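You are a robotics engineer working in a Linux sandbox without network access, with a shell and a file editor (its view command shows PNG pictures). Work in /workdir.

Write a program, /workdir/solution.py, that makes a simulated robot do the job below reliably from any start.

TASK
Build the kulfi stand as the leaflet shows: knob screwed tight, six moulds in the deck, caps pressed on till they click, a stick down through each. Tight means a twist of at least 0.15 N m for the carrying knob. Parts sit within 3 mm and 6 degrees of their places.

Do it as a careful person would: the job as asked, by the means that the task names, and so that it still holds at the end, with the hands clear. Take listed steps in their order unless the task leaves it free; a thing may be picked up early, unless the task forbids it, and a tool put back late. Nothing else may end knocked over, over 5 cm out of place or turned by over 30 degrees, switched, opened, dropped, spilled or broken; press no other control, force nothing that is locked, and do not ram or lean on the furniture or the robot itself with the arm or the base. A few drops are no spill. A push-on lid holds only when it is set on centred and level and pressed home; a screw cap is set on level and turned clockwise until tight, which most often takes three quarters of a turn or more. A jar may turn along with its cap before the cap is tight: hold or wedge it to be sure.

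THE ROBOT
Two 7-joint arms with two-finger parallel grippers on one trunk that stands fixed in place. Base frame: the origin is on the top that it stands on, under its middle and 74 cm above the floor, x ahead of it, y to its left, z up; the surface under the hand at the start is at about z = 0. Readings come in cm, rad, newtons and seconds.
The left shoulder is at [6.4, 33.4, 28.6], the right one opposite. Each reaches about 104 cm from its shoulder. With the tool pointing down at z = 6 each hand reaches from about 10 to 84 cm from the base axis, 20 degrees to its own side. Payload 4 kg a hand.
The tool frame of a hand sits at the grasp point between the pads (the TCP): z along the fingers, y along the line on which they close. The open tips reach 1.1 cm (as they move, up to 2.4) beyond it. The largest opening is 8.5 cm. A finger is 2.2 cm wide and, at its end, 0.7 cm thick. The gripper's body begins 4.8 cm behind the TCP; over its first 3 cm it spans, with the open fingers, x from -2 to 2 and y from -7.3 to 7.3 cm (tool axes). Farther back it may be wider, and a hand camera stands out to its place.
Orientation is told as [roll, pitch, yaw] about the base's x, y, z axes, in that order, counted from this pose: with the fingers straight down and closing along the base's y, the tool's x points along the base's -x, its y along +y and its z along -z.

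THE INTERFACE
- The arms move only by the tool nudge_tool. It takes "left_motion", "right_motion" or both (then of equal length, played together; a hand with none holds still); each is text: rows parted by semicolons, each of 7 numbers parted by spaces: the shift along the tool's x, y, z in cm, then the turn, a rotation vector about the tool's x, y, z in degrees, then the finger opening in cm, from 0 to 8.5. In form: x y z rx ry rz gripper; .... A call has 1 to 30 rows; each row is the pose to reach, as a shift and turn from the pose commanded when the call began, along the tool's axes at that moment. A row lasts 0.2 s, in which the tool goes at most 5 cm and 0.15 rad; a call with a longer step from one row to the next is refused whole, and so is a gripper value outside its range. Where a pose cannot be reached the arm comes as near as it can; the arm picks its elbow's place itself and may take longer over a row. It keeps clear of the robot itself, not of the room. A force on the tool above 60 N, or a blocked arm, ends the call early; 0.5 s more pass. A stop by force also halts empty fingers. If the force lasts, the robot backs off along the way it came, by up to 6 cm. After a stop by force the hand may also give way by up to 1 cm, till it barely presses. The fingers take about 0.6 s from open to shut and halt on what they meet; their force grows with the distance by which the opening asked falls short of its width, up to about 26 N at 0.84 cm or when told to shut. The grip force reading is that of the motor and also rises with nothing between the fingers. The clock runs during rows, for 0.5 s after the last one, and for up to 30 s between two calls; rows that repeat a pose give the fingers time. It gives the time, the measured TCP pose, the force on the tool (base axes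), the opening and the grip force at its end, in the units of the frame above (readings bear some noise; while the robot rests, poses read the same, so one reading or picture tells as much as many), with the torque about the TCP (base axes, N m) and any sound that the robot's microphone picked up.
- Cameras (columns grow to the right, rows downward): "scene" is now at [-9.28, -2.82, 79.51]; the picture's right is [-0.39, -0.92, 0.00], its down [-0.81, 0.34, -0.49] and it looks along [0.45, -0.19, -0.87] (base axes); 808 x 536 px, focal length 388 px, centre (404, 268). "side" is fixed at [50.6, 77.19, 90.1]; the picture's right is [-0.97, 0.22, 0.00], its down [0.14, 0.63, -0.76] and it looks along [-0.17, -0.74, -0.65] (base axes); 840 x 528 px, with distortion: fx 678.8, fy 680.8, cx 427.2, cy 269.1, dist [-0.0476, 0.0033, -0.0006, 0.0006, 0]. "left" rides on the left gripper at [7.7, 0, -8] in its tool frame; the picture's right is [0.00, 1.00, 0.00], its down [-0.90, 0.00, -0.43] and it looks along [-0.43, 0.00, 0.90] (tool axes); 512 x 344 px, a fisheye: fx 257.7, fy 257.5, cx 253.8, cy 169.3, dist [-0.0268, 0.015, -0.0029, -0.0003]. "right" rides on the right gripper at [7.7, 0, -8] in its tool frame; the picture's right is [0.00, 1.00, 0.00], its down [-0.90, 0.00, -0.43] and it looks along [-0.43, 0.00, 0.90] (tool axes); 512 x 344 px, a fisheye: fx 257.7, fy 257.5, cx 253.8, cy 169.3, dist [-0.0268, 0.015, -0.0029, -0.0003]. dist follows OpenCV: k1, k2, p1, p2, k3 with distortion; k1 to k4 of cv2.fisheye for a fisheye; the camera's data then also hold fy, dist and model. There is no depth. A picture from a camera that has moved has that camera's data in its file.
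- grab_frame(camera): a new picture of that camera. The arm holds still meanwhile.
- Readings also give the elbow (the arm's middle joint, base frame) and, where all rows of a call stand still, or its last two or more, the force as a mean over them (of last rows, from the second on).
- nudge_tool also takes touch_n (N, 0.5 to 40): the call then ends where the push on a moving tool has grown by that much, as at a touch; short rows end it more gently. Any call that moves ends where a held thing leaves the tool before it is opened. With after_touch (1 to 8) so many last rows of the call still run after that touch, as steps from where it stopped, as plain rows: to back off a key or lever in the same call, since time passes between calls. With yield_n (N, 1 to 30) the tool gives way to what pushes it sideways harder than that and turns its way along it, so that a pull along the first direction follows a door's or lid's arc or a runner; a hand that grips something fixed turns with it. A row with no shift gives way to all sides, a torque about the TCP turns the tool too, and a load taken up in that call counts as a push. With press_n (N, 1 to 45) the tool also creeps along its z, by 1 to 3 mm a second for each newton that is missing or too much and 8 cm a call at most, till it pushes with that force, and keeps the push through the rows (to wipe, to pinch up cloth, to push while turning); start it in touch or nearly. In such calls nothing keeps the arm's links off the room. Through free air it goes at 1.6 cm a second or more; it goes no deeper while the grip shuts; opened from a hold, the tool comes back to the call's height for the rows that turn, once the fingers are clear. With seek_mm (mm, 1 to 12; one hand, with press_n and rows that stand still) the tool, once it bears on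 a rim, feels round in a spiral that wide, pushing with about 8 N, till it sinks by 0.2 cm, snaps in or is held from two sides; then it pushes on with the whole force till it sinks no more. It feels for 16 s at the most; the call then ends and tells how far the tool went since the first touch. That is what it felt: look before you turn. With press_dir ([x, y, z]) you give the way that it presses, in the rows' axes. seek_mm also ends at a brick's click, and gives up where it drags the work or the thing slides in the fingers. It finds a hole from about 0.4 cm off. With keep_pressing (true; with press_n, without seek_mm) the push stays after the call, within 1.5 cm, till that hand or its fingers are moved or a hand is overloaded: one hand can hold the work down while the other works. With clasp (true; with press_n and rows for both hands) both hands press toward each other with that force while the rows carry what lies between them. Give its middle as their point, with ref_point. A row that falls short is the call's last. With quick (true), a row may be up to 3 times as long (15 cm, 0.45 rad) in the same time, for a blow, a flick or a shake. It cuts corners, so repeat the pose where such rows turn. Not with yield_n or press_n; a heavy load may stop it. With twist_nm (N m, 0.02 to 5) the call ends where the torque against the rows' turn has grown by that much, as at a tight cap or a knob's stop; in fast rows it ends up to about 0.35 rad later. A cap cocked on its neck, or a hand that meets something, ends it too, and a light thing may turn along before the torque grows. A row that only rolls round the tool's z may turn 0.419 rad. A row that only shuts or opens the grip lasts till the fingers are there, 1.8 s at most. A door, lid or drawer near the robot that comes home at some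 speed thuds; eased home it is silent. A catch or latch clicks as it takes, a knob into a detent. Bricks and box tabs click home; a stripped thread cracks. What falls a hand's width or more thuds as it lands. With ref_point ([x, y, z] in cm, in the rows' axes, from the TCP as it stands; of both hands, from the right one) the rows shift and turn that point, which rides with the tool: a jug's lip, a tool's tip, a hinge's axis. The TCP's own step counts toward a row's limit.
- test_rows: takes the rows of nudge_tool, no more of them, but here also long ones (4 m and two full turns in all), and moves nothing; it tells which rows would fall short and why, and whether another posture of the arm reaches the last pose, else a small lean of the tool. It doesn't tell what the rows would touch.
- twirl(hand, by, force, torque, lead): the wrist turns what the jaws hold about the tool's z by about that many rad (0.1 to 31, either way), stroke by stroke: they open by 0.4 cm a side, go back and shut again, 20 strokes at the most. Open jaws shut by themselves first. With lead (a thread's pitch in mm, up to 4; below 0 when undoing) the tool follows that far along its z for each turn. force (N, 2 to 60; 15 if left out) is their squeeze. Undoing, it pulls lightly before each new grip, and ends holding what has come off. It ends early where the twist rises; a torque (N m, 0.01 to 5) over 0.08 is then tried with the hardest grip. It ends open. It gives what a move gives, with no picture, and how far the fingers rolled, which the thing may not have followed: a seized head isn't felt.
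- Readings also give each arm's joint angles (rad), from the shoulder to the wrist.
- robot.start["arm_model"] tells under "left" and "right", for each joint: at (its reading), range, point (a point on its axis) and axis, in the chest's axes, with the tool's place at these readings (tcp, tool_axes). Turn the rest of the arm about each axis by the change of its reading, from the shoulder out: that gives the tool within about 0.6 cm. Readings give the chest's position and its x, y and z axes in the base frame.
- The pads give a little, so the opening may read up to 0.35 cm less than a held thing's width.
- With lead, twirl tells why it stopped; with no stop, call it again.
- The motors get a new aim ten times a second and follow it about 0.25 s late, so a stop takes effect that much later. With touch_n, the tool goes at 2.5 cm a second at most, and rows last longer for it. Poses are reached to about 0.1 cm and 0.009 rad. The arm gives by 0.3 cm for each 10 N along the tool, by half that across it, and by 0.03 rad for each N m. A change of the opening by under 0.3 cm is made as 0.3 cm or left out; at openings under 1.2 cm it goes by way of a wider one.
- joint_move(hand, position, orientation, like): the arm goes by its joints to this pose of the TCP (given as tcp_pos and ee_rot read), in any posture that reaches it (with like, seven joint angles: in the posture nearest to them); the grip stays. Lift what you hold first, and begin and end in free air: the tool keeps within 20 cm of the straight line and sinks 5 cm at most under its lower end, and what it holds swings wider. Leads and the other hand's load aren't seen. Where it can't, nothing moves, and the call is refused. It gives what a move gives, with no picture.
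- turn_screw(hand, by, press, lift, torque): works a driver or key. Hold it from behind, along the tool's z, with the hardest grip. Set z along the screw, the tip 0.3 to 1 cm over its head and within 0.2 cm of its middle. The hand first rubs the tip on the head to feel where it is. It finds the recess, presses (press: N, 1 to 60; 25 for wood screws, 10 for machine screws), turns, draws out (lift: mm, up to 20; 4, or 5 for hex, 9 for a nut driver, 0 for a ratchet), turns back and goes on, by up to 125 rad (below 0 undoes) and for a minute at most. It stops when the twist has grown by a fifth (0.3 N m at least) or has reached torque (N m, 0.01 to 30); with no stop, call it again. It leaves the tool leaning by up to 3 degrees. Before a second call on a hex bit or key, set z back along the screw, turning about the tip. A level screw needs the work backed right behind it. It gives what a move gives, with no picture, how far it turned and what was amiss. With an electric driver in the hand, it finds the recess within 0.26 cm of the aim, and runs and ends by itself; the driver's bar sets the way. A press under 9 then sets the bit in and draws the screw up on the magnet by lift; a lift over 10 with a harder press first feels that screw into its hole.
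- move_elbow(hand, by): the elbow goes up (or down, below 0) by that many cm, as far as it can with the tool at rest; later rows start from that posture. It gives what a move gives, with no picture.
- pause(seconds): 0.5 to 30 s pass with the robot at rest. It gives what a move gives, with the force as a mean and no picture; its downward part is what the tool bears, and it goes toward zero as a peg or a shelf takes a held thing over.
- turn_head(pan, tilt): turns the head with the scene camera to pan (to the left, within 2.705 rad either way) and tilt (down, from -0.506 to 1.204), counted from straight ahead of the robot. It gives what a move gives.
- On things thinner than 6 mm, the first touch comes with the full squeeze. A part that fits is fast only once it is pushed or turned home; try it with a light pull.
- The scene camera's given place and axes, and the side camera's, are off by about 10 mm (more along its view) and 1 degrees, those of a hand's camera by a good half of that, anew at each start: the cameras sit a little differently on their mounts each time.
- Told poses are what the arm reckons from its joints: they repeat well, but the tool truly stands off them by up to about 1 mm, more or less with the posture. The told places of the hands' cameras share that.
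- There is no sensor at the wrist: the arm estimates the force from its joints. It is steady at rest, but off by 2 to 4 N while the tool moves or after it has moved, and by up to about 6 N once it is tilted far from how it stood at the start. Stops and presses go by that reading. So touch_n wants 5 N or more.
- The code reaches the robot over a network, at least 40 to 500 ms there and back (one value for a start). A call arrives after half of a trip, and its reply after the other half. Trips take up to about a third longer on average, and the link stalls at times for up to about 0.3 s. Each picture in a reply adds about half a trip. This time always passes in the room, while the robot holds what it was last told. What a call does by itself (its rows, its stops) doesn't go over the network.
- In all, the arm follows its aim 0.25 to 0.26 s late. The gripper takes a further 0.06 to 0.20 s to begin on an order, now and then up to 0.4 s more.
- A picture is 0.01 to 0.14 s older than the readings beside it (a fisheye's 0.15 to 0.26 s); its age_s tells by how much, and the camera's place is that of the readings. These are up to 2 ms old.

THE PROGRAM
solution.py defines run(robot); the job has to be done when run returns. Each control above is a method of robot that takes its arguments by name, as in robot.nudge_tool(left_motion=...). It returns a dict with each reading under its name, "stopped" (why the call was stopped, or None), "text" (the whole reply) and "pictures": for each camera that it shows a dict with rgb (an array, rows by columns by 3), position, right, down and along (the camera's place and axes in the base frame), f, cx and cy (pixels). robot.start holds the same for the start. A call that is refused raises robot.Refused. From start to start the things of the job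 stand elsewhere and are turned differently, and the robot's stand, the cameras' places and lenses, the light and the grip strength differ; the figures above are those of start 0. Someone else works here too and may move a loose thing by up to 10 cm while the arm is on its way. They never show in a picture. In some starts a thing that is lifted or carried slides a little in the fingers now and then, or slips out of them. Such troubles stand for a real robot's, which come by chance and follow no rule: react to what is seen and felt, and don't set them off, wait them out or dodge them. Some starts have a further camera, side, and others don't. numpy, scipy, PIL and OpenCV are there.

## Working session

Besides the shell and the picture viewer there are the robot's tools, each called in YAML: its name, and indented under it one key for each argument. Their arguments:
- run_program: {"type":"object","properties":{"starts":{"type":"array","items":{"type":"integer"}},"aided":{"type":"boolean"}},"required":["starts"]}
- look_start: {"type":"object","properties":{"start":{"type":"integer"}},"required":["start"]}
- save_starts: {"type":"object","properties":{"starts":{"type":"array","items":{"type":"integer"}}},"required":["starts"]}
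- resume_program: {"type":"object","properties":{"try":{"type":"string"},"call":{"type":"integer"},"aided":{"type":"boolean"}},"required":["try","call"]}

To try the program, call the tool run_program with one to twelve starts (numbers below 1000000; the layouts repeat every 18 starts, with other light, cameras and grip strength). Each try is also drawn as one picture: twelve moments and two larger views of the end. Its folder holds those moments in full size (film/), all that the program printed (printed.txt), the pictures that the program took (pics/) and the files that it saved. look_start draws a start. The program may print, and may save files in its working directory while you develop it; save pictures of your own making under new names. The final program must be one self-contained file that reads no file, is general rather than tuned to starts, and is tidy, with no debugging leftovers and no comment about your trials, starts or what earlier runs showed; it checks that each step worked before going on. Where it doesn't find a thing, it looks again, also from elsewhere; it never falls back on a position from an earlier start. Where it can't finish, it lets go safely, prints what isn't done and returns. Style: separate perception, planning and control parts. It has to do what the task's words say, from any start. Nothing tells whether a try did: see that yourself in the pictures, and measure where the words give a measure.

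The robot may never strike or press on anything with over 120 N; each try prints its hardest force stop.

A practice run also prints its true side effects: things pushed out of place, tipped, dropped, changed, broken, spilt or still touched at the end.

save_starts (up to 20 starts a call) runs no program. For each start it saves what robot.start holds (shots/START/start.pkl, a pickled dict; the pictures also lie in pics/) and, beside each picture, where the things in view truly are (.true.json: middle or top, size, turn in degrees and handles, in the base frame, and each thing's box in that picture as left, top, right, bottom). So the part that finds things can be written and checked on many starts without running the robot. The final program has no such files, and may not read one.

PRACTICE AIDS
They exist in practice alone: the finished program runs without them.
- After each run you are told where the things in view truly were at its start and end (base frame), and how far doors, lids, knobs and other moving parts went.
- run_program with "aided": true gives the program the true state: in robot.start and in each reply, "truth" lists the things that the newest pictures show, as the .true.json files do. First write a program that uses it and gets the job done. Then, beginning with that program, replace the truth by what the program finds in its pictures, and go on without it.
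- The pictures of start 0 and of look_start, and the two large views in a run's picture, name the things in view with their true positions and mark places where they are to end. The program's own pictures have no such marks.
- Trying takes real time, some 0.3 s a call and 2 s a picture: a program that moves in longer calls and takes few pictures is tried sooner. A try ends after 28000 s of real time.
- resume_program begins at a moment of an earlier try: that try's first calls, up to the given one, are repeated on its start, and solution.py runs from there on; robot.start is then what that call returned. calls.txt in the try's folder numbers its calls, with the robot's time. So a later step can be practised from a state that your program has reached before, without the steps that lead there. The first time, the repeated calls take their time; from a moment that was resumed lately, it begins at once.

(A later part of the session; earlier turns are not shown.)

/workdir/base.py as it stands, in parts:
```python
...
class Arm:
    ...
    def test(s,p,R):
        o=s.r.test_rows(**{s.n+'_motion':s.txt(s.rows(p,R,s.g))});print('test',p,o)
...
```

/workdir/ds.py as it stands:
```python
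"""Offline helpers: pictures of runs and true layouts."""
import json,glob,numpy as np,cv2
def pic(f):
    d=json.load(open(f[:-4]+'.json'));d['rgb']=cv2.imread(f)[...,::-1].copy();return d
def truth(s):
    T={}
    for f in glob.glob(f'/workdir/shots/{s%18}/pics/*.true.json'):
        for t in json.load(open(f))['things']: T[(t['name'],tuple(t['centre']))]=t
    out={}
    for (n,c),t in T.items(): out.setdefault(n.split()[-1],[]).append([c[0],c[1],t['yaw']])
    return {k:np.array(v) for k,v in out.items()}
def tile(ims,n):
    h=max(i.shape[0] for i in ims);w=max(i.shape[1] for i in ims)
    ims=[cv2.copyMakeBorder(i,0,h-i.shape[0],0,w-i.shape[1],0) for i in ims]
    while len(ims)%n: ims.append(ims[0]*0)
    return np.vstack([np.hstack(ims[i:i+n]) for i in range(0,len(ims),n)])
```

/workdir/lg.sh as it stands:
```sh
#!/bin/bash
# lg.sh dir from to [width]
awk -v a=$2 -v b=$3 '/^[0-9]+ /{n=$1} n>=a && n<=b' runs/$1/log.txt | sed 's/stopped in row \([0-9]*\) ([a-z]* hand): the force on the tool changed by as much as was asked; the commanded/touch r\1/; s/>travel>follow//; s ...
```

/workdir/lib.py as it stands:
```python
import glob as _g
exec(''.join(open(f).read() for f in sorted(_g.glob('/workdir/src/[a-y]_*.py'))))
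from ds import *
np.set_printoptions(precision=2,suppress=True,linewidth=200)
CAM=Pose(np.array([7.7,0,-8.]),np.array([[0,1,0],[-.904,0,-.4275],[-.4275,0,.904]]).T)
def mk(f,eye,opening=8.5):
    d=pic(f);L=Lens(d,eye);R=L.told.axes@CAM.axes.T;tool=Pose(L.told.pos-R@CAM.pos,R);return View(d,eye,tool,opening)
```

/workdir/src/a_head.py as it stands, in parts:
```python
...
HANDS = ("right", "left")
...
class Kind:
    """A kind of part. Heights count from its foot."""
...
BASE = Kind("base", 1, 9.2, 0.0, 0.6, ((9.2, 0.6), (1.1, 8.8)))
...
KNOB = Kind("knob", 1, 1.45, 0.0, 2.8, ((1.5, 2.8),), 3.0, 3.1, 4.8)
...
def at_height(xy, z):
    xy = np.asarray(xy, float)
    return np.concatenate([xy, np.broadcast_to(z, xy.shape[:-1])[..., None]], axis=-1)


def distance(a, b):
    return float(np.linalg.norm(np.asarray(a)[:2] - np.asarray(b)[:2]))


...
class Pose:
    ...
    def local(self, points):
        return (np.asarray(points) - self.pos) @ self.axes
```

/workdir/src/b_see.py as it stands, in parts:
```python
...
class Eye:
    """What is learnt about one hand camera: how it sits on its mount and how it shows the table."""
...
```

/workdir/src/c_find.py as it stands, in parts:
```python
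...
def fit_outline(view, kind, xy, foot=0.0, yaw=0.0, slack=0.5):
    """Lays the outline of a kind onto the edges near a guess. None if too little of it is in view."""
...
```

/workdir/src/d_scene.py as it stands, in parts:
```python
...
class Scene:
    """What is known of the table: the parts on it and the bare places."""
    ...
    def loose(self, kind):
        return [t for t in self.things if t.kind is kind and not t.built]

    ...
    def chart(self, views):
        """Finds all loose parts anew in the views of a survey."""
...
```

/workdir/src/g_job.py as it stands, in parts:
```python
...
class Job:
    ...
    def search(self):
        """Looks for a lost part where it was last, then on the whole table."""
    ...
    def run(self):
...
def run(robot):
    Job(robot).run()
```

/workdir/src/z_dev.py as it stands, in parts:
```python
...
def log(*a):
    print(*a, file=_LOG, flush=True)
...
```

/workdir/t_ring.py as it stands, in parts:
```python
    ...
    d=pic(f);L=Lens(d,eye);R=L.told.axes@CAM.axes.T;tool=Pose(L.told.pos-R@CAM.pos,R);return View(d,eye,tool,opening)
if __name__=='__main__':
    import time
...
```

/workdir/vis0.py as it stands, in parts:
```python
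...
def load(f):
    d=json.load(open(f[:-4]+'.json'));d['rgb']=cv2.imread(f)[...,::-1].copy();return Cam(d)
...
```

View /workdir/runs/013_start6/film.png

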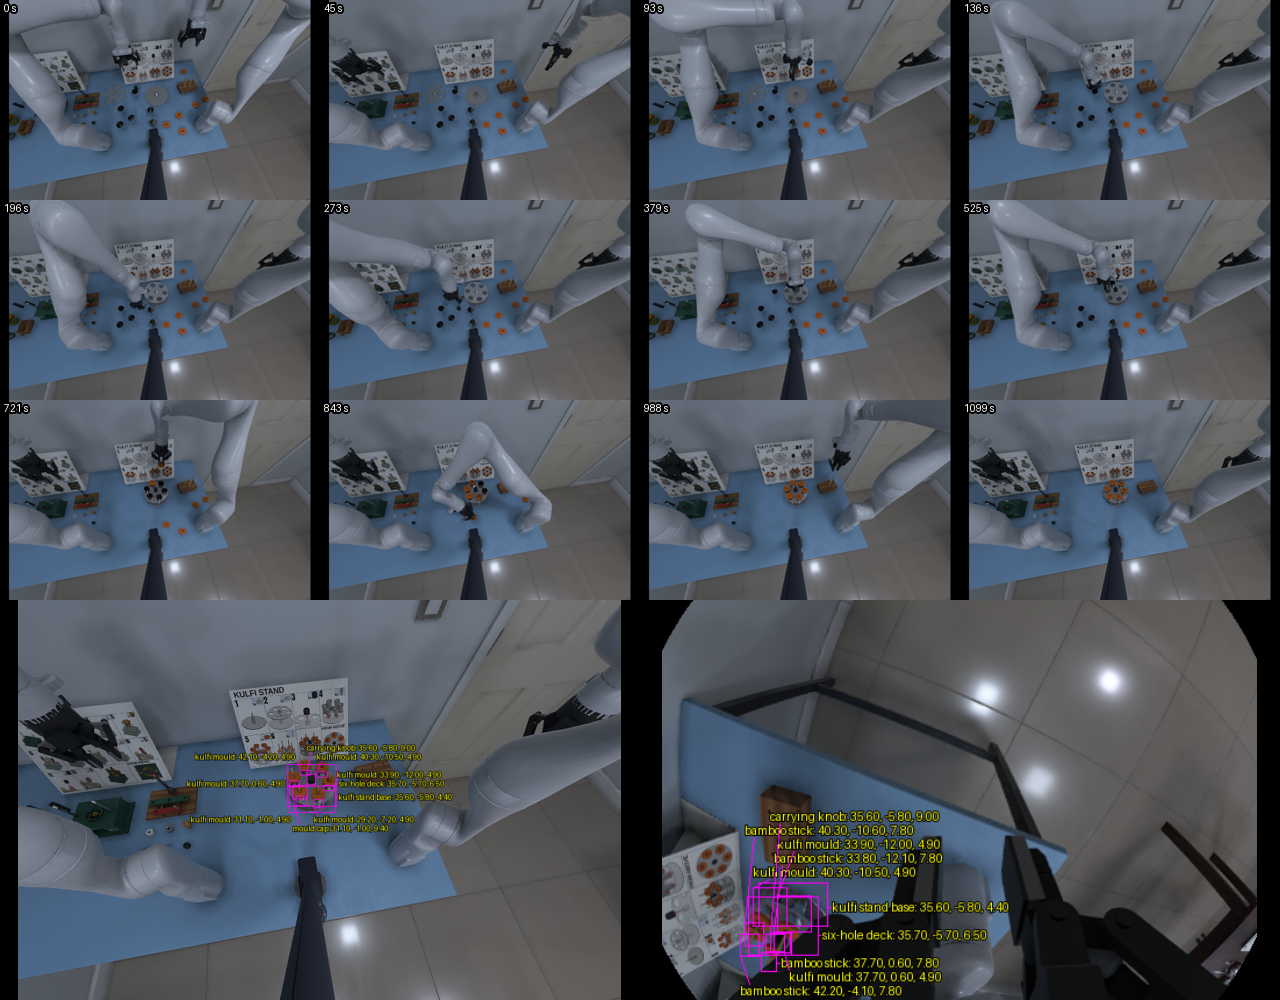

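```bash
cd /workdir && cat t_plan.py | head -40; cat t_map.py | head -30
```

```text
from lib import *
import time,sys
for s in map(int,sys.argv[1:]):
    eyes={h:Eye() for h in HANDS}
    V=[mk(f,eyes['right']) for f in sorted(glob.glob(f'runs/011_start{s}/pics/*right.png'))[1:]]
    V+=[mk(f,eyes['left']) for f in sorted(glob.glob(f'runs/011_start{s}/pics/*left.png'))[1:][3:]]
    t=time.time();sc=Scene();sc.chart(V);P=Planner(sc);print('==',s,'missing',[k.name for k in sc.missing()],'%.1fs'%(time.time()-t))
    base=sc.loose(BASE)[0];hand='right';at={h:station(h,*PARK[h]) for h in HANDS}
    for kind in (DECK,KNOB,MOULD,CAP,STICK):
        txt=[];t=time.time()
        for i in range(kind.count):
            site=base.xy+(hole_offsets(0)[i] if kind.count>1 else 0)
            for k in range(2):
                p=P.transfer(sc.loose(kind),site,hand)
                if p is None: print('NONE',kind.name,[t.xy for t in sc.loose(kind)]);break
                hand=p.grasp.hand
                if not P.route(hand,at[hand],p.grasp.pose.raised(12),hand_points(kind.opening)): txt.append('NOWAY')
                sc.remove(p.thing);body=np.vstack([hand_points(kind.width),p.grasp.pose.local(p.thing.hull())])
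                goal=p.stopover.pose.raised(3) if p.stopover else P.hold(hand,kind,site,HOME[kind]).pose.raised((17 if kind is STICK else 13)-HOME[kind])
                r=P.route(hand,p.grasp.pose.raised(6.5 if kind is STICK else 3),goal,body);at[hand]=goal
                txt.append('%s%s c%.0f tw%.1f z%.0f'%(hand[0],p.thing.xy.round().astype(int).tolist(),p.cost,to_polar(hand,p.grasp.pose)[3],max(q.pos[2] for q in r) if r else -99)+(' LEAN%.2f>%s'%(p.grasp.pose.lean,p.stopover.pose.pos[:2].round()) if p.stopover else ''))
                if not p.stopover: sc.build(p.thing,site,None);break
                p.thing.xy=p.stopover.pose.place(p.grasp.pose.local(at_height(p.thing.xy,0)))[:2];sc.things.append(p.thing)
        print('  ',kind.name,'%.1fs'%(time.time()-t),'; '.join(txt))
from lib import *
import time
KINDS=(BASE,DECK,KNOB,MOULD,CAP,BLOCK)
ims=[]
for s in range(1,13):
    t=time.time()
    T=truth(s);T['block']=T['stick'].mean(0)[None]
    eyes={h:Eye() for h in HANDS}
    V=[mk(f,eyes['right']) for f in sorted(glob.glob(f'runs/011_start{s}/pics/*right.png'))[1:]]
    V+=[mk(f,eyes['left']) for f in sorted(glob.glob(f'runs/011_start{s}/pics/*left.png'))[1:][3:]]
    S=[f for v in V for k in KINDS for f in find(v,k,v.middle,32)]
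    for i in range(2):
        G=grouped(S)
        for e in eyes.values(): e.calibrate(G)
    C=[confirmed(g,V) for g in grouped(S)];C=[c for c in C if c[0]]
    for e in eyes.values(): e.calibrate([c[1] for c in C])
    print(s,'%.1fs'%(time.time()-t),[(np.r_[e.mount[:3],np.degrees(e.mount[3:])]) for e in eyes.values()])
    for k in KINDS:
        L=sorted([c for c in C if c[0].kind is k],key=lambda c:-c[0].merit)
        txt=[]
        for th,g in L:
            th.take(g);d=min(distance(th.xy,p) for p in T[k.name])
            txt.append('%.2f/%d'%(th.merit,len(g))+(' (%.2f)'%d if d<1 else '' if k is CAP else ' BAD%s g%.2f'%(th.xy.round(),np.mean([f.growth for f in g]))))
        print('    ',k.name,len(L),', '.join(txt))
    g=Ground(V,[c[0] for c in C])
    im=cv2.cvtColor((255-g.heights*8).astype(np.uint8),cv2.COLOR_GRAY2BGR);im[g.bare]=(200,150,100)
    im=cv2.resize(im,None,fx=3,fy=3,interpolation=0)
    for th,_ in C:
        p=(th.xy-g.CORNER+.5)*3;cv2.circle(im,(int(p[1]),int(p[0])),int(th.kind.radius*3),(0,0,255),1)
    ims.append(im[::-1,::-1])
```

```bash
cd /workdir && cat > t_gr.py <<'EOF'
from lib import *
import pickle
ims=[]
for s in (0,2,3,4,5,6,7,8,9,10,11,12):
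    eyes={h:Eye() for h in HANDS}
    fs=sorted(glob.glob(f'runs/013_start{s}/pics/*t.png'))
    fs=[f for f in fs if not f.split('/')[-1].startswith('000')][:13]
    V=[mk(f,eyes['right' if 'right' in f else 'left']) for f in fs]
    sc=Scene();sc.chart(V);g=sc.ground
    bare=g.room>0
    far=[np.flatnonzero(c).max()+g.CORNER[0] for c in bare.T if c.sum()>10]
    print(s,'far pct',np.percentile(far,[10,50,75,90,100]),'base',sc.loose(BASE)[0].xy)
    im=np.zeros(bare.shape+(3,),np.uint8);im[g.looks>0]=(90,90,90);im[bare]=(200,150,100)
    im=cv2.resize(im,None,fx=2,fy=2,interpolation=0)
    for th in sc.things:
        p=(th.xy-g.CORNER+.5)*2;cv2.circle(im,(int(p[1]),int(p[0])),int(th.kind.radius*2),(0,0,255),1)
    for x in (60,70): im[int((x-g.CORNER[0])*2),::6]=255
    ims.append(im[::-1,::-1])
cv2.imwrite('v/gr.png',tile(ims,3))
EOF
python t_gr.py
```

```text
0 far pct [55. 55. 74. 74. 74.] base [ 37.81 -23.05]
2 far pct [55. 56. 72. 74. 75.] base [42.1  0.9]
3 far pct [55. 55. 74. 74. 74.] base [ 37.36 -17.82]
4 far pct [55. 55. 72. 74. 74.] base [ 41.65 -30.22]
5 far pct [52. 58. 73. 74. 74.] base [ 39.59 -41.43]
6 far pct [50. 50. 69. 69. 69.] base [35.55 -5.95]
7 far pct [55. 56. 74. 74. 74.] base [ 40.83 -29.89]
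8 far pct [54. 55. 73. 74. 74.] base [ 36.71 -29.03]
9 far pct [52.5 73.  74.  74.  74. ] base [39.54 -9.14]
10 far pct [54.   56.   69.75 74.   74.  ] base [ 39.65 -54.09]
11 far pct [55. 55. 74. 74. 74.] base [ 40.26 -20.78]
12 far pct [53. 56. 72. 74. 74.] base [ 37.81 -37.92]
```

View /workdir/v/gr.png

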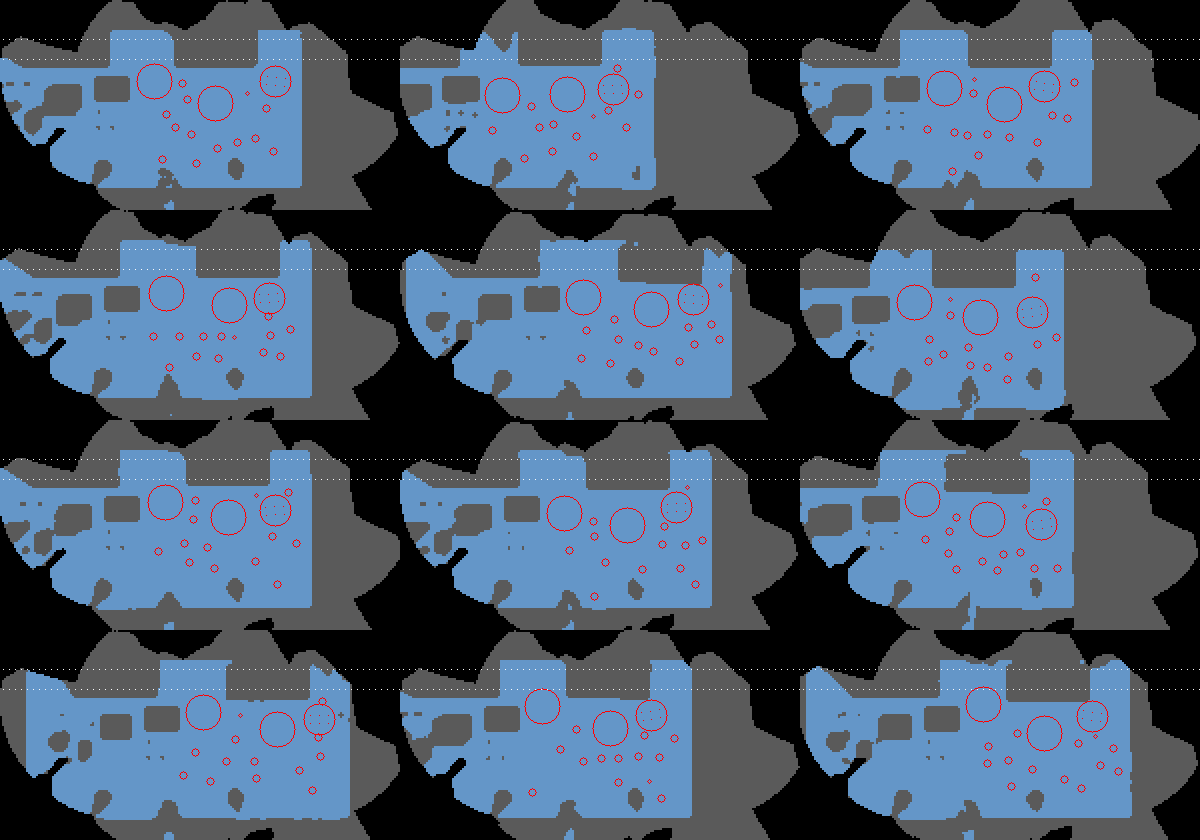

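```bash
cd /workdir && cat > picof.py <<'EOF'
"""picof(run) -> list of (call, where, file, following '#' lines)"""
import glob,re
def picof(run):
    L=open(f'/workdir/runs/{run}/log.txt').read().split('\n')
    fs=[f for f in sorted(glob.glob(f'/workdir/runs/{run}/pics/*t.png')) if not f.split('/')[-1].startswith('000')]
    out=[];last=''
    for i,l in enumerate(L):
        if ' PIC ' in l:
            notes=[]
            for m in L[i+1:]:
                if not m.startswith('   #'): break
                notes.append(m[5:])
            w=float(re.search(r' w ([-\d.]+)',last).group(1))
            out.append(dict(call=int(l.split()[0]),where=l.split()[1],f=fs[len(out)],notes=notes,w=w,last=last))
        elif ' w ' in l and l[:1].isdigit(): last=l
    assert len(out)==len(fs),(len(out),len(fs))
    return out
EOF
cat > t_v.py <<'EOF'
from lib import *
from picof import picof
ims=[]
def add(run,test,n,box=(150,90,360,300)):
    P=[p for p in picof(run) if test(p)]
    for p in P[:n]:
        im=cv2.imread(p['f'])[box[1]:box[3],box[0]:box[2]];im=cv2.resize(im,None,fx=1.5,fy=1.5,interpolation=cv2.INTER_CUBIC)
        im=np.clip(im*1.5,0,255).astype(np.uint8)
        cv2.putText(im,run[9:]+':%d'%p['call'],(3,14),0,.5,(0,255,255),1);ims.append(im)
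inhand=lambda p,k:any('look offset' in n for n in p['notes']) and p['notes'][0].startswith('seen_in '+k)
add('013_start2',lambda p:inhand(p,'cap') and 'NOT' in p['notes'][0],1)
add('013_start2',lambda p:inhand(p,'cap') and 'NOT' not in p['notes'][0],1)
add('013_start10',lambda p:inhand(p,'cap') and 'NOT' in p['notes'][0],1)
add('013_start2',lambda p:inhand(p,'mould') and 'NOT' in p['notes'][0],1)
add('013_start3',lambda p:inhand(p,'knob'),1)
add('013_start6',lambda p:inhand(p,'knob'),1)
add('013_start11',lambda p:p['notes'] and p['notes'][0].startswith('seen_in knob'),2,(150,40,360,250))
cv2.imwrite('v/a.png',tile(ims,4))
EOF
python t_v.py
```

```text
(no output)
```

View /workdir/v/a.png

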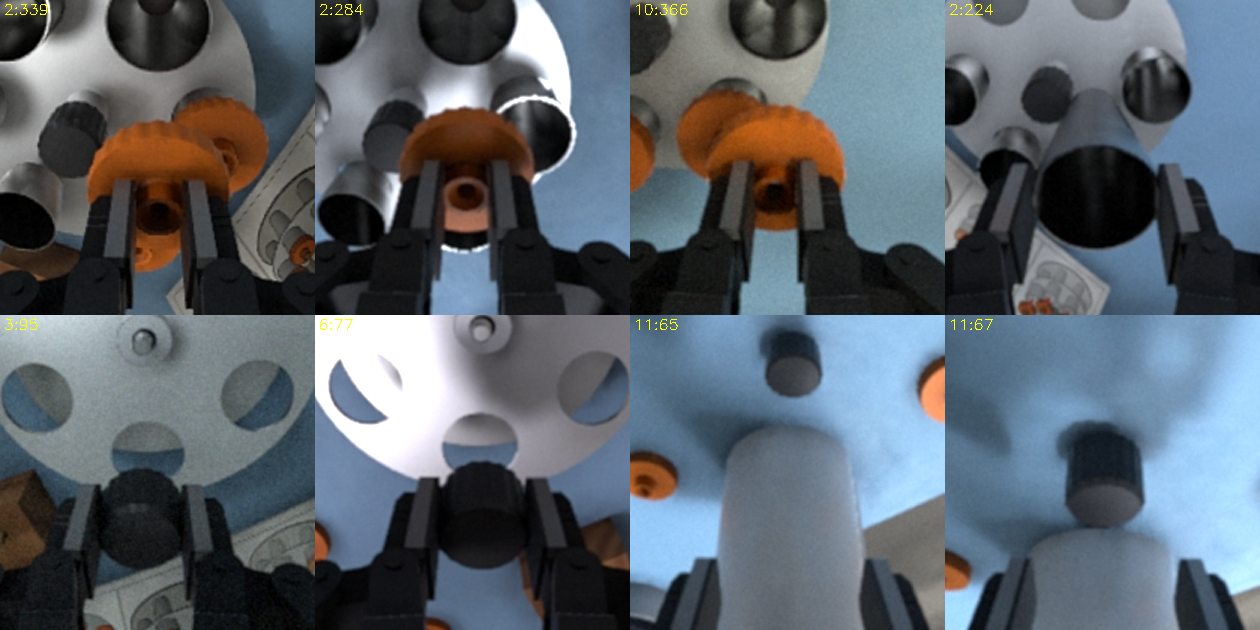

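```bash
cd /workdir && cat > t_sl.py <<'EOF'
import re,sys,glob,numpy as np,collections
G={'deck':2.9,'knob':3.1,'mould':8.7,'stick':13.2,'cap':3.55}
for run in sorted(glob.glob('runs/%s_start*'%sys.argv[1])):
    L=open(run+'/log.txt').read().split('\n');out=[];tries=collections.Counter();cur=0
    for l in L:
        m=re.match(r'(\d+) \d+s \S*fit_(\w+)>(\S+) (\w) \[(.*?)\]',l)
        if not m: continue
        n,kind,where,h,p=m.groups();p=np.array(eval(p))
        if where.endswith('insert>lower') and "6.0" in l: cur+=1
        if 'let_go>release' in where: tries[kind+str(cur)]+=1;cur=0
        if where=='insert>sight>travel>follow' and ' T ' in l:
            c=[(abs(p[2]-float(z)-G[kind]),round(p[2]-float(z)-G[kind],2),np.array(eval(xy))-p[:2],int(t)) for nm,xy,z,t in re.findall(r'(\w+) \[([^\]]*)\] z([-\d.]+) y\S+ t(\d+)',l.split(' T ')[1]) if nm==kind]
            if c:
                _,dz,d,t=min(c,key=lambda c:c[0])
                if _<3 and(abs(dz)>.15 or np.hypot(*d)>.25 or t>1): out.append(f'{n}:{kind} dz{dz} d{d.round(1)} t{t}')
    print(run[5:],dict(tries),'; '.join(out))
EOF
python t_sl.py 013
```

```text
013_start0 {'deck1': 1, 'knob1': 1, 'mould1': 6, 'cap1': 6, 'stick1': 6} 453:stick dz-0.06 d[0.3 0.1] t0
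013_start10 {'deck1': 1, 'knob1': 1, 'mould1': 6, 'cap1': 6, 'stick1': 6} 497:stick dz-0.12 d[0.2 0.2] t0; 529:stick dz-0.03 d[0.2 0.2] t0
013_start11 {'deck1': 1} 
013_start12 {'deck1': 1, 'knob1': 1, 'mould1': 6, 'cap1': 6, 'stick1': 6} 56:deck dz0.16 d[ 0. -0.] t1
013_start2 {'deck1': 1, 'knob1': 1, 'mould1': 6, 'cap1': 6, 'stick1': 5} 225:mould dz1.33 d[0.2 0.1] t3
013_start3 {'deck1': 1, 'knob1': 1, 'mould1': 6, 'cap1': 6, 'stick1': 6} 76:deck dz0.16 d[-0.  0.] t0; 330:mould dz0.12 d[0.  0.3] t1; 365:mould dz0.2 d[-0.1 -0. ] t1; 570:stick dz0.0 d[0.4 0.2] t0; 586:stick dz-0.02 d[0.1 0.3] t0; 618:stick dz0.06 d[0.1 0.2] t0; 650:stick dz0.1 d[0.3 0.2] t0
013_start4 {'deck1': 1, 'knob1': 1, 'mould1': 6, 'cap1': 6, 'stick1': 6} 
013_start5 {'deck1': 1, 'knob1': 1, 'mould1': 6, 'cap1': 6, 'stick1': 6} 
013_start6 {'deck1': 1, 'knob1': 1, 'mould1': 6, 'cap1': 6, 'stick1': 6} 150:knob dz-0.0 d[-0.  -0.2] t2; 593:stick dz-0.05 d[0.3 0. ] t0
013_start7 {'deck1': 1, 'knob1': 1, 'mould1': 5, 'cap1': 5, 'stick1': 5} 
013_start8 {'deck1': 1, 'knob1': 1, 'mould1': 6, 'cap1': 6, 'stick1': 6} 416:stick dz0.04 d[0.2 0.1] t0; 448:stick dz-0.04 d[0.2 0.2] t0
013_start9 {'deck1': 1, 'knob3': 1, 'mould3': 1, 'mould1': 5, 'cap1': 6, 'stick1': 6} 90:knob dz0.03 d[ 0.1 -0.1] t2
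```

```bash
cd /workdir && cat >> picof.py <<'EOF'
def views(run,test=lambda p:True):
    import lib,numpy as np
    P=picof(run);eyes={h:lib.Eye() for h in lib.HANDS}
    for p in P:
        h='right' if 'right' in p['f'] else 'left';e=eyes[h]
        if len(e.table_colours)<9 or test(p): v=lib.mk(p['f'],e,p['w'])
        if test(p): p['hand']=h;yield p,v
        for n in p['notes']:
            if n.startswith('calibrate'):
                m=[np.array(eval(x)) for x in re.findall(r'\[.*?\]',n)]
                for hh,x in zip(('left','right') if len(m)==2 else (h,),m): eyes[hh].mount=np.r_[x[:3],np.radians(x[3:])]
EOF
cat > t_kn.py <<'EOF'
from lib import *
import lib,re,pickle
from picof import views
D=[]
for s in (0,2,3,4,5,6,7,8,9,10,11,12):
    k=0
    for p,v in views(f'013_start{s}',lambda p:p['notes'] and p['notes'][0].startswith('seen_in knob')):
        m=re.match(r'seen_in knob at (\[.*?\]) z([\d.]+)',p['notes'][0])
        v.lens.eye=__import__('copy').deepcopy(v.lens.eye)
        D.append((s,p['call'],p['hand'],np.array(eval(m.group(1))),float(m.group(2)),v));k+=1
        if k>=5: break
pickle.dump(D,open('v/kn.pkl','wb'))
print(len(D))
EOF
python t_kn.py
cat > t_kn2.py <<'EOF'
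from lib import *
import lib,pickle
D=pickle.load(open('v/kn.pkl','rb'))
old=lib.edge_strength
def new(kind,slope): return np.maximum(slope.mean(-1),slope@[-.6,0,1.])
def blue(kind,slope): return slope[...,2]
for name,f,K in (('old',old,KNOB),('new',new,KNOB),('blue',blue,KNOB),('blue2.65',blue,Kind('knob',1,1.45,0.0,2.6,())),('blue2.5',blue,Kind('knob',1,1.45,0.1,2.5,()))):
    lib.edge_strength=f if f is not old else (lambda k,s:s.mean(-1));R=[]
    for s,c,h,xy,z,v in D:
        ft=lib.fit_outline(v,K,xy,z,0,.4);d=v.tool.local(at_height(ft.xy,0))-v.tool.local(at_height(xy,0))
        R.append((z>1,v.tool.pos[2]<10,ft.support,ft.growth,d[0],d[1]))
    R=np.array(R)
    for lab,m in (('far',(R[:,0]==0)&(R[:,1]==0)),('near',(R[:,0]==0)&(R[:,1]==1)),('held',R[:,0]==1)):
        print(name,lab,m.sum(),'sup',np.percentile(R[m,2],[0,10,50]),'g',R[m,3].mean().round(2),R[m,3].std().round(2),'dx',R[m,4].mean().round(2),R[m,4].std().round(2),'dy',R[m,5].std().round(2))
EOF
python t_kn2.py; ./lg.sh 013_start9 88 100 200 | sed 's/work>//; s/fit_knob>//; s/knob>//' | cut -c1-230
```

```text
44
old far 17 sup [0.69 0.79 0.88] g -0.08 0.04 dx -0.02 0.1 dy 0.09
old near 16 sup [0.46 0.6  0.75] g -0.08 0.06 dx 0.06 0.1 dy 0.07
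old held 11 sup [0.75 0.76 0.79] g -0.18 0.02 dx -0.05 0.09 dy 0.05
new far 17 sup [0.71 0.79 0.86] g -0.08 0.04 dx -0.02 0.1 dy 0.09
new near 16 sup [0.46 0.6  0.75] g -0.07 0.07 dx 0.08 0.1 dy 0.07
new held 11 sup [0.75 0.76 0.79] g -0.18 0.02 dx -0.05 0.09 dy 0.05
blue far 17 sup [0.71 0.8  0.86] g -0.08 0.04 dx -0.02 0.1 dy 0.09
blue near 16 sup [0.5  0.57 0.73] g -0.09 0.06 dx 0.06 0.09 dy 0.06
blue held 11 sup [0.65 0.69 0.79] g -0.17 0.08 dx -0.08 0.12 dy 0.05
blue2.65 far 17 sup [0.81 0.83 0.9 ] g -0.04 0.03 dx -0.07 0.11 dy 0.09
blue2.65 near 16 sup [0.47 0.58 0.82] g -0.02 0.08 dx -0.06 0.07 dy 0.1
blue2.65 held 11 sup [0.77 0.82 0.91] g -0.09 0.03 dx -0.16 0.1 dy 0.04
blue2.5 far 17 sup [0.83 0.84 0.89] g -0.01 0.02 dx -0.09 0.11 dy 0.09
blue2.5 near 16 sup [0.62 0.7  0.89] g -0.0 0.02 dx -0.1 0.08 dy 0.04
blue2.5 held 11 sup [0.88 0.88 0.98] g -0.02 0.03 dx -0.19 0.1 dy 0.05
88 171s insert>sight>look_from r [44.23,-10.75,14.61] F [-3,-3,-0] Mz -0.15 w 2.99 q3 -0.6 q7 2.0 e64    T  knob [44.3,-10.8] z11.5 y97.0 t2
   # knob at [44.29,-10.76] z11.48: [44.41,-10.8] yaw 1.695 g -0.19 sup 0.73 seen 0.83
   # look offset [-0.18,0,3.13]
   # deck at [39.57,-9.12] z5.40: [39.59,-9.13] yaw -0.613 g -0.04 sup 0.81 seen 0.74
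90 172s insert>sight r [39.65,-9.12,14.63] F [-1,-1,-0] Mz -0.16 w 2.99 q3 -0.6 q7 1.9 e65    T  base [39.5,-9.2] z0.0 y-86.0 t0;  deck [39.5,-9.1] z5.4 y-125.0 t0;  knob [39.7,-9.2] z11.5 y
91 174s insert>go>follow r [39.38,-9.16,12.62] F [-2,-2,2] Mz -0.08 w 2.99 q3 -0.6 q7 1.8 e65    T  base [39.5,-9.2] z0.0 y-86.0 t0;  deck [39.5,-9.1] z5.4 y-125.0 t0;  knob [39.5,-9.2] z9.4
92 174s insert>centre r [39.42,-9.03,12.58] F [-2,-2,0] Mz -0.12 w 2.99 q3 -0.6 q7 1.8 e65    T  base [39.5,-9.2] z0.0 y-86.0 t0;  deck [39.5,-9.1] z5.4 y-125.0 t0;  knob [39.5,-9.1] z9.4 y9
93 176s insert>lower r [39.46,-8.93,11.93] F [-3,-0,3] Mz 0.03 w 2.99 q3 -0.6 q7 1.8 e64 {t6.0} STOP touch r6   T  base [39.5,-9.2] z0.0 y-86.0 t0;  deck [39.5,-9.1] z5.4 y-125.0 t0;  knob [
94 177s insert>rise r [39.43,-9.05,12.62] F [-2,0,-3] Mz -0.12 w 2.99 q3 -0.6 q7 1.8 e65    T  base [39.5,-9.2] z0.0 y-86.0 t0;  deck [39.5,-9.1] z5.4 y-125.0 t0;  knob [39.5,-9.1] z9.5 y97.
95 178s insert>go>follow r [39.53,-9.03,12.59] F [-2,0,-2] Mz -0.01 w 2.99 q3 -0.6 q7 1.8 e65    T  base [39.5,-9.2] z0.0 y-86.0 t0;  deck [39.5,-9.1] z5.4 y-125.0 t0;  knob [39.6,-9.1] z9.4
96 179s insert>lower r [39.52,-8.99,11.94] F [-3,-2,1] Mz 0.05 w 2.99 q3 -0.6 q7 1.8 e64 {t6.0} STOP touch r4   T  base [39.5,-9.2] z0.0 y-86.0 t0;  deck [39.5,-9.1] z5.4 y-125.0 t0;  knob [
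97 180s insert>rise r [39.52,-9.07,12.64] F [-2,-1,-1] Mz -0.10 w 2.99 q3 -0.6 q7 1.8 e65    T  base [39.5,-9.2] z0.0 y-86.0 t0;  deck [39.5,-9.1] z5.4 y-125.0 t0;  knob [39.6,-9.1] z9.5 y97
98 181s insert>go>follow r [39.34,-9.02,12.64] F [-1,-2,-1] Mz -0.11 w 2.99 q3 -0.6 q7 1.8 e65    T  base [39.5,-9.2] z0.0 y-86.0 t0;  deck [39.5,-9.1] z5.4 y-125.0 t0;  knob [39.4,-9] z9.5 
99 182s insert>centre r [39.33,-9.11,12.62] F [-2,-2,-1] Mz -0.08 w 2.99 q3 -0.6 q7 1.8 e65    T  base [39.5,-9.2] z0.0 y-86.0 t0;  deck [39.5,-9.1] z5.4 y-125.0 t0;  knob [39.4,-9.2] z9.4 y
100 184s insert>lower r [39.38,-9.14,11.48] F [1,-1,1] Mz -0.04 w 2.96 q3 -0.6 q7 1.8 e64 {t6.0} STOP touch r6   T  base [39.5,-9.2] z0.0 y-86.0 t0;  deck [39.5,-9.1] z5.4 y-125.0 t0;  knob 
```

```bash
cd /workdir && cat > t_kn2.py <<'EOF'
from lib import *
import lib,pickle,re
D=pickle.load(open('v/kn.pkl','rb'))
def tru(s,c):
    last=None
    for l in open(f'runs/013_start{s}/log.txt'):
        if l.startswith(f'{c} '): return last
        m=re.search(r'knob (\[[^\]]*\]) z',l.split(' T ')[1]) if ' T ' in l else None
        if m: last=np.array(eval(m.group(1)))
TT=[tru(s,c) for s,c,*_ in D]
def new(kind,slope): return np.maximum(slope.mean(-1),slope@[-.6,0,1.])
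def blue(kind,slope): return slope[...,2]
for name,f in (('new',new),('blue',blue)):
  for r,lo,hi in ((1.45,0,2.8),(1.45,0,2.5),(1.45,.1,2.5),(1.45,.2,2.6),(1.45,.15,2.5),(1.42,.1,2.55),(1.45,.1,2.4)):
    K=Kind('knob',1,r,lo,hi,());lib.edge_strength=f;R=[]
    for (s,c,h,xy,z,v),t in zip(D,TT):
        if t is None or distance(t,xy)>.6: continue
        ft=lib.fit_outline(v,K,xy,z,0,.4);d=v.tool.local(at_height(ft.xy,0))-v.tool.local(at_height(t,0))
        R.append((z>1,v.tool.pos[2]<10,ft.support,ft.growth,d[0],d[1]))
    R=np.array(R);t=''
    for lab,m in (('far',(R[:,0]==0)&(R[:,1]==0)),('near',(R[:,0]==0)&(R[:,1]==1)),('held',R[:,0]==1)):
        t+=' | %s sup %.2f %.2f g %.2f dx %.2f~%.2f dy~%.2f'%(lab,*np.percentile(R[m,2],[0,50]),R[m,3].mean(),R[m,4].mean(),R[m,4].std(),R[m,5].std())
    print(name,r,lo,hi,t)
EOF
python t_kn2.py;  grep -n "mould>insert>lower" runs/013_start9/log.txt | head -5 | cut -c1-120;
```

```text
new 1.45 0 2.8  | far sup 0.71 0.86 g -0.08 dx -0.01~0.05 dy~0.09 | near sup 0.46 0.75 g -0.07 dx 0.07~0.09 dy~0.12 | held sup 0.75 0.79 g -0.18 dx -0.04~0.07 dy~0.03
new 1.45 0 2.5  | far sup 0.81 0.90 g -0.02 dx -0.09~0.05 dy~0.09 | near sup 0.50 0.88 g -0.02 dx -0.13~0.08 dy~0.10 | held sup 0.87 0.96 g -0.04 dx -0.20~0.08 dy~0.04
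new 1.45 0.1 2.5  | far sup 0.82 0.90 g -0.00 dx -0.07~0.05 dy~0.09 | near sup 0.64 0.88 g -0.00 dx -0.11~0.08 dy~0.09 | held sup 0.94 0.98 g -0.01 dx -0.17~0.08 dy~0.04
new 1.45 0.2 2.6  | far sup 0.82 0.90 g -0.01 dx -0.03~0.05 dy~0.09 | near sup 0.60 0.88 g -0.02 dx -0.04~0.06 dy~0.09 | held sup 0.88 0.98 g -0.04 dx -0.09~0.08 dy~0.04
new 1.45 0.15 2.5  | far sup 0.79 0.92 g 0.00 dx -0.07~0.05 dy~0.09 | near sup 0.65 0.88 g 0.00 dx -0.10~0.07 dy~0.09 | held sup 0.92 0.98 g -0.00 dx -0.16~0.08 dy~0.04
new 1.42 0.1 2.55  | far sup 0.82 0.89 g 0.01 dx -0.06~0.05 dy~0.09 | near sup 0.65 0.88 g 0.01 dx -0.09~0.07 dy~0.09 | held sup 0.88 0.98 g -0.01 dx -0.14~0.08 dy~0.04
new 1.45 0.1 2.4  | far sup 0.78 0.92 g 0.01 dx -0.10~0.05 dy~0.09 | near sup 0.56 0.86 g 0.02 dx -0.15~0.08 dy~0.09 | held sup 0.91 0.96 g 0.03 dx -0.23~0.08 dy~0.04
blue 1.45 0 2.8  | far sup 0.71 0.86 g -0.08 dx -0.01~0.05 dy~0.09 | near sup 0.50 0.73 g -0.09 dx 0.05~0.07 dy~0.12 | held sup 0.65 0.79 g -0.17 dx -0.06~0.09 dy~0.02
blue 1.45 0 2.5  | far sup 0.83 0.92 g -0.02 dx -0.09~0.05 dy~0.09 | near sup 0.51 0.87 g -0.01 dx -0.13~0.08 dy~0.12 | held sup 0.85 0.94 g -0.04 dx -0.20~0.08 dy~0.03
blue 1.45 0.1 2.5  | far sup 0.83 0.89 g -0.01 dx -0.07~0.05 dy~0.09 | near sup 0.62 0.89 g -0.00 dx -0.11~0.08 dy~0.10 | held sup 0.88 0.98 g -0.02 dx -0.17~0.08 dy~0.04
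blue 1.45 0.2 2.6  | far sup 0.83 0.89 g -0.02 dx -0.03~0.05 dy~0.09 | near sup 0.62 0.88 g -0.02 dx -0.04~0.06 dy~0.10 | held sup 0.85 0.98 g -0.04 dx -0.09~0.08 dy~0.03
blue 1.45 0.15 2.5  | far sup 0.82 0.92 g -0.00 dx -0.07~0.05 dy~0.09 | near sup 0.61 0.88 g 0.01 dx -0.10~0.07 dy~0.10 | held sup 0.85 0.98 g -0.00 dx -0.16~0.08 dy~0.04
blue 1.42 0.1 2.55  | far sup 0.83 0.90 g 0.01 dx -0.06~0.05 dy~0.09 | near sup 0.60 0.88 g 0.01 dx -0.09~0.07 dy~0.10 | held sup 0.84 0.98 g -0.01 dx -0.14~0.08 dy~0.03
blue 1.45 0.1 2.4  | far sup 0.81 0.92 g 0.01 dx -0.10~0.05 dy~0.09 | near sup 0.58 0.87 g 0.03 dx -0.15~0.08 dy~0.09 | held sup 0.84 0.98 g 0.03 dx -0.23~0.08 dy~0.04
199:170 348s work>fit_mould>insert>lower r [44.55, -12.75, 14.33] F [-3.0, -1.0, 1.0] Mz -0.11 w 4.29 q3 0.2 q7 -0.5 e66
202:173 351s work>fit_mould>insert>lower r [45.08, -12.72, 14.31] F [-2.0, -2.0, 0.0] Mz 0.09 w 4.29 q3 0.2 q7 -0.5 e65 
205:176 357s work>fit_mould>insert>lower r [44.18, -13.03, 10.79] F [-3.0, -5.0, -0.0] Mz -0.12 w 4.29 q3 0.2 q7 -0.5 e6
206:177 359s work>fit_mould>insert>lower r [44.22, -13.1, 9.25] F [-1.0, -2.0, 1.0] Mz 0.08 w 4.29 q3 0.2 q7 -0.5 e64 {'
230:194 383s work>fit_mould>insert>lower r [45.63, -6.78, 9.3] F [-1.0, -1.0, 1.0] Mz 0.02 w 4.32 q3 -0.0 q7 0.2 e62 {'t
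```

```bash
cd /workdir && ./lg.sh 013_start9 140 182 400 | sed 's/work>//; s/fit_knob>//; s/knob>//; s/mould>//; s/F \[[^]]*\]//' | grep -v "pick\|release\|screw>go" | cut -c1-250
```

```text
140 294s screw>seize>grip r [39.21,-9.08,10.82]  Mz 0.01 w 2.96 q3 -0.7 q7 1.7 e63    T  base [39.3,-9.1] z0.0 y-88.0 t0;  deck [39.3,-9.1] z5.4 y-127.0 t0;  knob [39.3,-9.1] z7.7 y78.0 t0
141 301s screw>roll r [39.09,-9.08,10.7]  Mz -0.11 w 2.96 q3 0.5 q7 -1.8 e64 {'twist_nm': 0.3}   T  base [39,-9] z0.0 y-90.0 t0;  deck [39.1,-8.9] z5.4 y-129.0 t0;  knob [39,-9] z7.6 y-173.0 t0
143 308s screw>roll r [39.21,-8.99,10.73]  Mz -0.01 w 4.84 q3 -0.7 q7 1.7 e63    T  base [39,-9] z0.0 y-90.0 t0;  deck [39.1,-8.9] z5.4 y-129.0 t0;  knob [39,-9] z7.6 y-173.0 t0
145 310s screw>seize>grip r [39.3,-9.03,10.74]  Mz 0.09 w 2.99 q3 -0.7 q7 1.7 e63    T  base [39,-9] z0.0 y-90.0 t0;  deck [39.1,-8.9] z5.4 y-129.0 t0;  knob [39,-9] z7.6 y-173.0 t0
146 314s screw>roll r [39.26,-8.78,10.68]  Mz -0.25 w 2.99 q3 -0.1 q7 -0.1 e65 {'twist_nm': 0.3} STOP stopped in row 16 (right hand): the torque grew by the amount asked; the commanded pose is now the m  T  base [39.4,-8.7] z0.0 y-95.0 t0;  deck [39.
148 318s screw>roll r [39.22,-8.81,10.69]  Mz -0.09 w 4.76 q3 -0.7 q7 1.7 e63    T  base [39.4,-8.7] z0.0 y-95.0 t0;  deck [39.4,-8.6] z5.4 y-134.0 t0;  knob [39.4,-8.7] z7.6 y59.0 t0
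150 321s screw>seize>grip r [39.34,-8.72,10.76]  Mz -0.06 w 2.93 q3 -0.7 q7 1.7 e63    T  base [39.3,-8.7] z0.0 y-95.0 t0;  deck [39.4,-8.7] z5.4 y-134.0 t0;  knob [39.3,-8.7] z7.6 y59.0 t0
151 322s screw>roll r [39.31,-8.84,10.75]  Mz -0.49 w 2.93 q3 -0.7 q7 1.7 e63 {'twist_nm': 0.3} STOP stopped in row 2 (right hand): the torque grew by the amount asked; the commanded pose is now the me  T  base [39.3,-8.8] z0.0 y-94.0 t0;  deck [39.3
153 324s let_go>rise r [39.35,-8.85,16.75]  Mz -0.27 w 4.81 q3 -0.8 q7 1.8 e65    T  base [39.3,-8.8] z0.0 y-94.0 t0;  deck [39.3,-8.8] z5.4 y-133.0 t0;  knob [39.3,-8.8] z7.6 y57.0 t0
154 326s lift_elbow r [39.37,-8.84,16.72]  Mz -0.04 w 4.81 q3 -0.3 q7 2.0 e67 {'by': 2.1376052521541737}   T  base [39.3,-8.8] z0.0 y-94.0 t0;  deck [39.3,-8.8] z5.4 y-133.0 t0;  knob [39.3,-8.8] z7.6 y57.0 t0
155 329s inspect>look_from r [39.56,-9.15,19.06]  Mz -0.10 w 4.81 q3 -0.1 q7 1.0 e68    T  base [39.3,-8.8] z0.0 y-94.0 t0;  deck [39.3,-8.8] z5.4 y-133.0 t0;  knob [39.3,-8.8] z7.6 y57.0 t0
   # deck at [39.59,-9.13] z5.40: [39.39,-8.78] yaw -0.616 g -0.01 sup 0.57 seen 0.96
   # transfer mould [18.61,-6.98] cost 0.5 right twist 0.0 lean 0.00 stop None
   # mould at [18.61,-6.98] z0.00: [18.53,-6.97] yaw -0.000 g -0.14 sup 0.97 seen 1.00
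   # mould at [18.53,-6.97] z0.00: [18.62,-6.98] yaw -0.000 g -0.07 sup 0.94 seen 1.00
166 343s insert>sight>look_from r [39.79,-12.12,21.78]  Mz -0.20 w 4.29 q3 0.2 q7 -0.6 e69    T mould [39.8,-12.1] z13.1 y-77.0 t1
   # mould at [39.83,-12.12] z13.14: [39.8,-12.14] yaw -1.235 g -0.11 sup 0.98 seen 0.62
   # look offset [0.01,0.02,8.64]
   # deck at [39.39,-8.78] z5.40: [39.37,-8.81] yaw -0.650 g -0.01 sup 0.55 seen 0.74
168 345s insert>sight r [44.67,-12.84,21.78]  Mz 0.22 w 4.29 q3 0.2 q7 -0.5 e68    T mould [44.6,-12.8] z13.1 y-77.0 t1
169 346s insert>go>follow r [44.52,-12.75,15.05]  Mz -0.10 w 4.29 q3 0.2 q7 -0.5 e66    T mould [44.5,-12.7] z6.4 y-77.0 t1
170 348s insert>lower r [44.55,-12.75,14.33]  Mz -0.11 w 4.29 q3 0.2 q7 -0.5 e66 {t6.0} STOP touch r5   T mould [44.5,-12.7] z5.7 y-77.0 t1
171 349s insert>rise r [44.49,-12.77,15.01]  Mz -0.10 w 4.29 q3 0.2 q7 -0.5 e66    T mould [44.5,-12.7] z6.4 y-77.0 t1
172 350s insert>go>follow r [45.07,-12.77,15]  Mz -0.05 w 4.29 q3 0.2 q7 -0.5 e66    T mould [45,-12.7] z6.3 y-77.0 t1
173 351s insert>lower r [45.08,-12.72,14.31]  Mz 0.09 w 4.29 q3 0.2 q7 -0.5 e65 {t6.0} STOP touch r5   T mould [45,-12.7] z5.7 y-77.0 t1
174 352s insert>rise r [45.03,-12.72,15.05]  Mz -0.08 w 4.29 q3 0.2 q7 -0.5 e66    T mould [45,-12.7] z6.4 y-77.0 t1
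175 353s insert>go>follow r [44.21,-12.83,15]  Mz -0.01 w 4.29 q3 0.2 q7 -0.5 e66    T mould [44.2,-12.8] z6.3 y-77.0 t1
176 357s insert>lower r [44.18,-13.03,10.79]  Mz -0.12 w 4.29 q3 0.2 q7 -0.5 e65 {t6.0} STOP touch r17  T mould [44.2,-13] z2.1 y-77.0 t1
177 359s insert>lower r [44.22,-13.1,9.25]  Mz 0.08 w 4.29 q3 0.2 q7 -0.5 e64 {t8.0} STOP touch r8   T mould [44.2,-13.1] z0.6 y-78.0 t1
179 362s let_go>rise r [44.25,-13.1,15.24]  Mz -0.07 w 6.09 q3 0.2 q7 -0.5 e66    T mould [44.3,-13.2] z0.6 y-78.0 t0
   # mould at [44.61,-12.79] z0.60: [44.33,-13.17] yaw -1.239 g -0.08 sup 0.89 seen 1.00
   # transfer mould [40.9,6.34] cost 0.4 right twist -0.6 lean 0.00 stop None
```

```bash
cd /workdir && cat > t_v.py <<'EOF'
from lib import *
from picof import picof
ims=[]
def add(run,test,n,box=(150,90,360,300),z=1.5):
    P=[p for p in picof(run) if test(p)]
    for p in P[n]:
        im=cv2.imread(p['f'])[box[1]:box[3],box[0]:box[2]];im=cv2.resize(im,None,fx=z,fy=z,interpolation=cv2.INTER_CUBIC)
        im=np.clip(im*1.4,0,255).astype(np.uint8)
        cv2.putText(im,run[9:]+':%d'%p['call'],(3,14),0,.5,(0,255,255),1);ims.append(im)
if __name__=='__main__':
    add('013_start3',lambda p:'fit_stick>insert' in p['where'],slice(0,6,5))
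    add('013_start3',lambda p:'fit_stick>fetch' in p['where'],slice(0,2))
    add('013_start7',lambda p:'search' in p['where'],slice(0,3),(100,0,415,315),1)
    add('013_start2',lambda p:'search' in p['where'],slice(0,1),(100,0,415,315),1)
    cv2.imwrite('v/a.png',tile(ims,4))
EOF
python t_v.py
```

```text
(no output)
```

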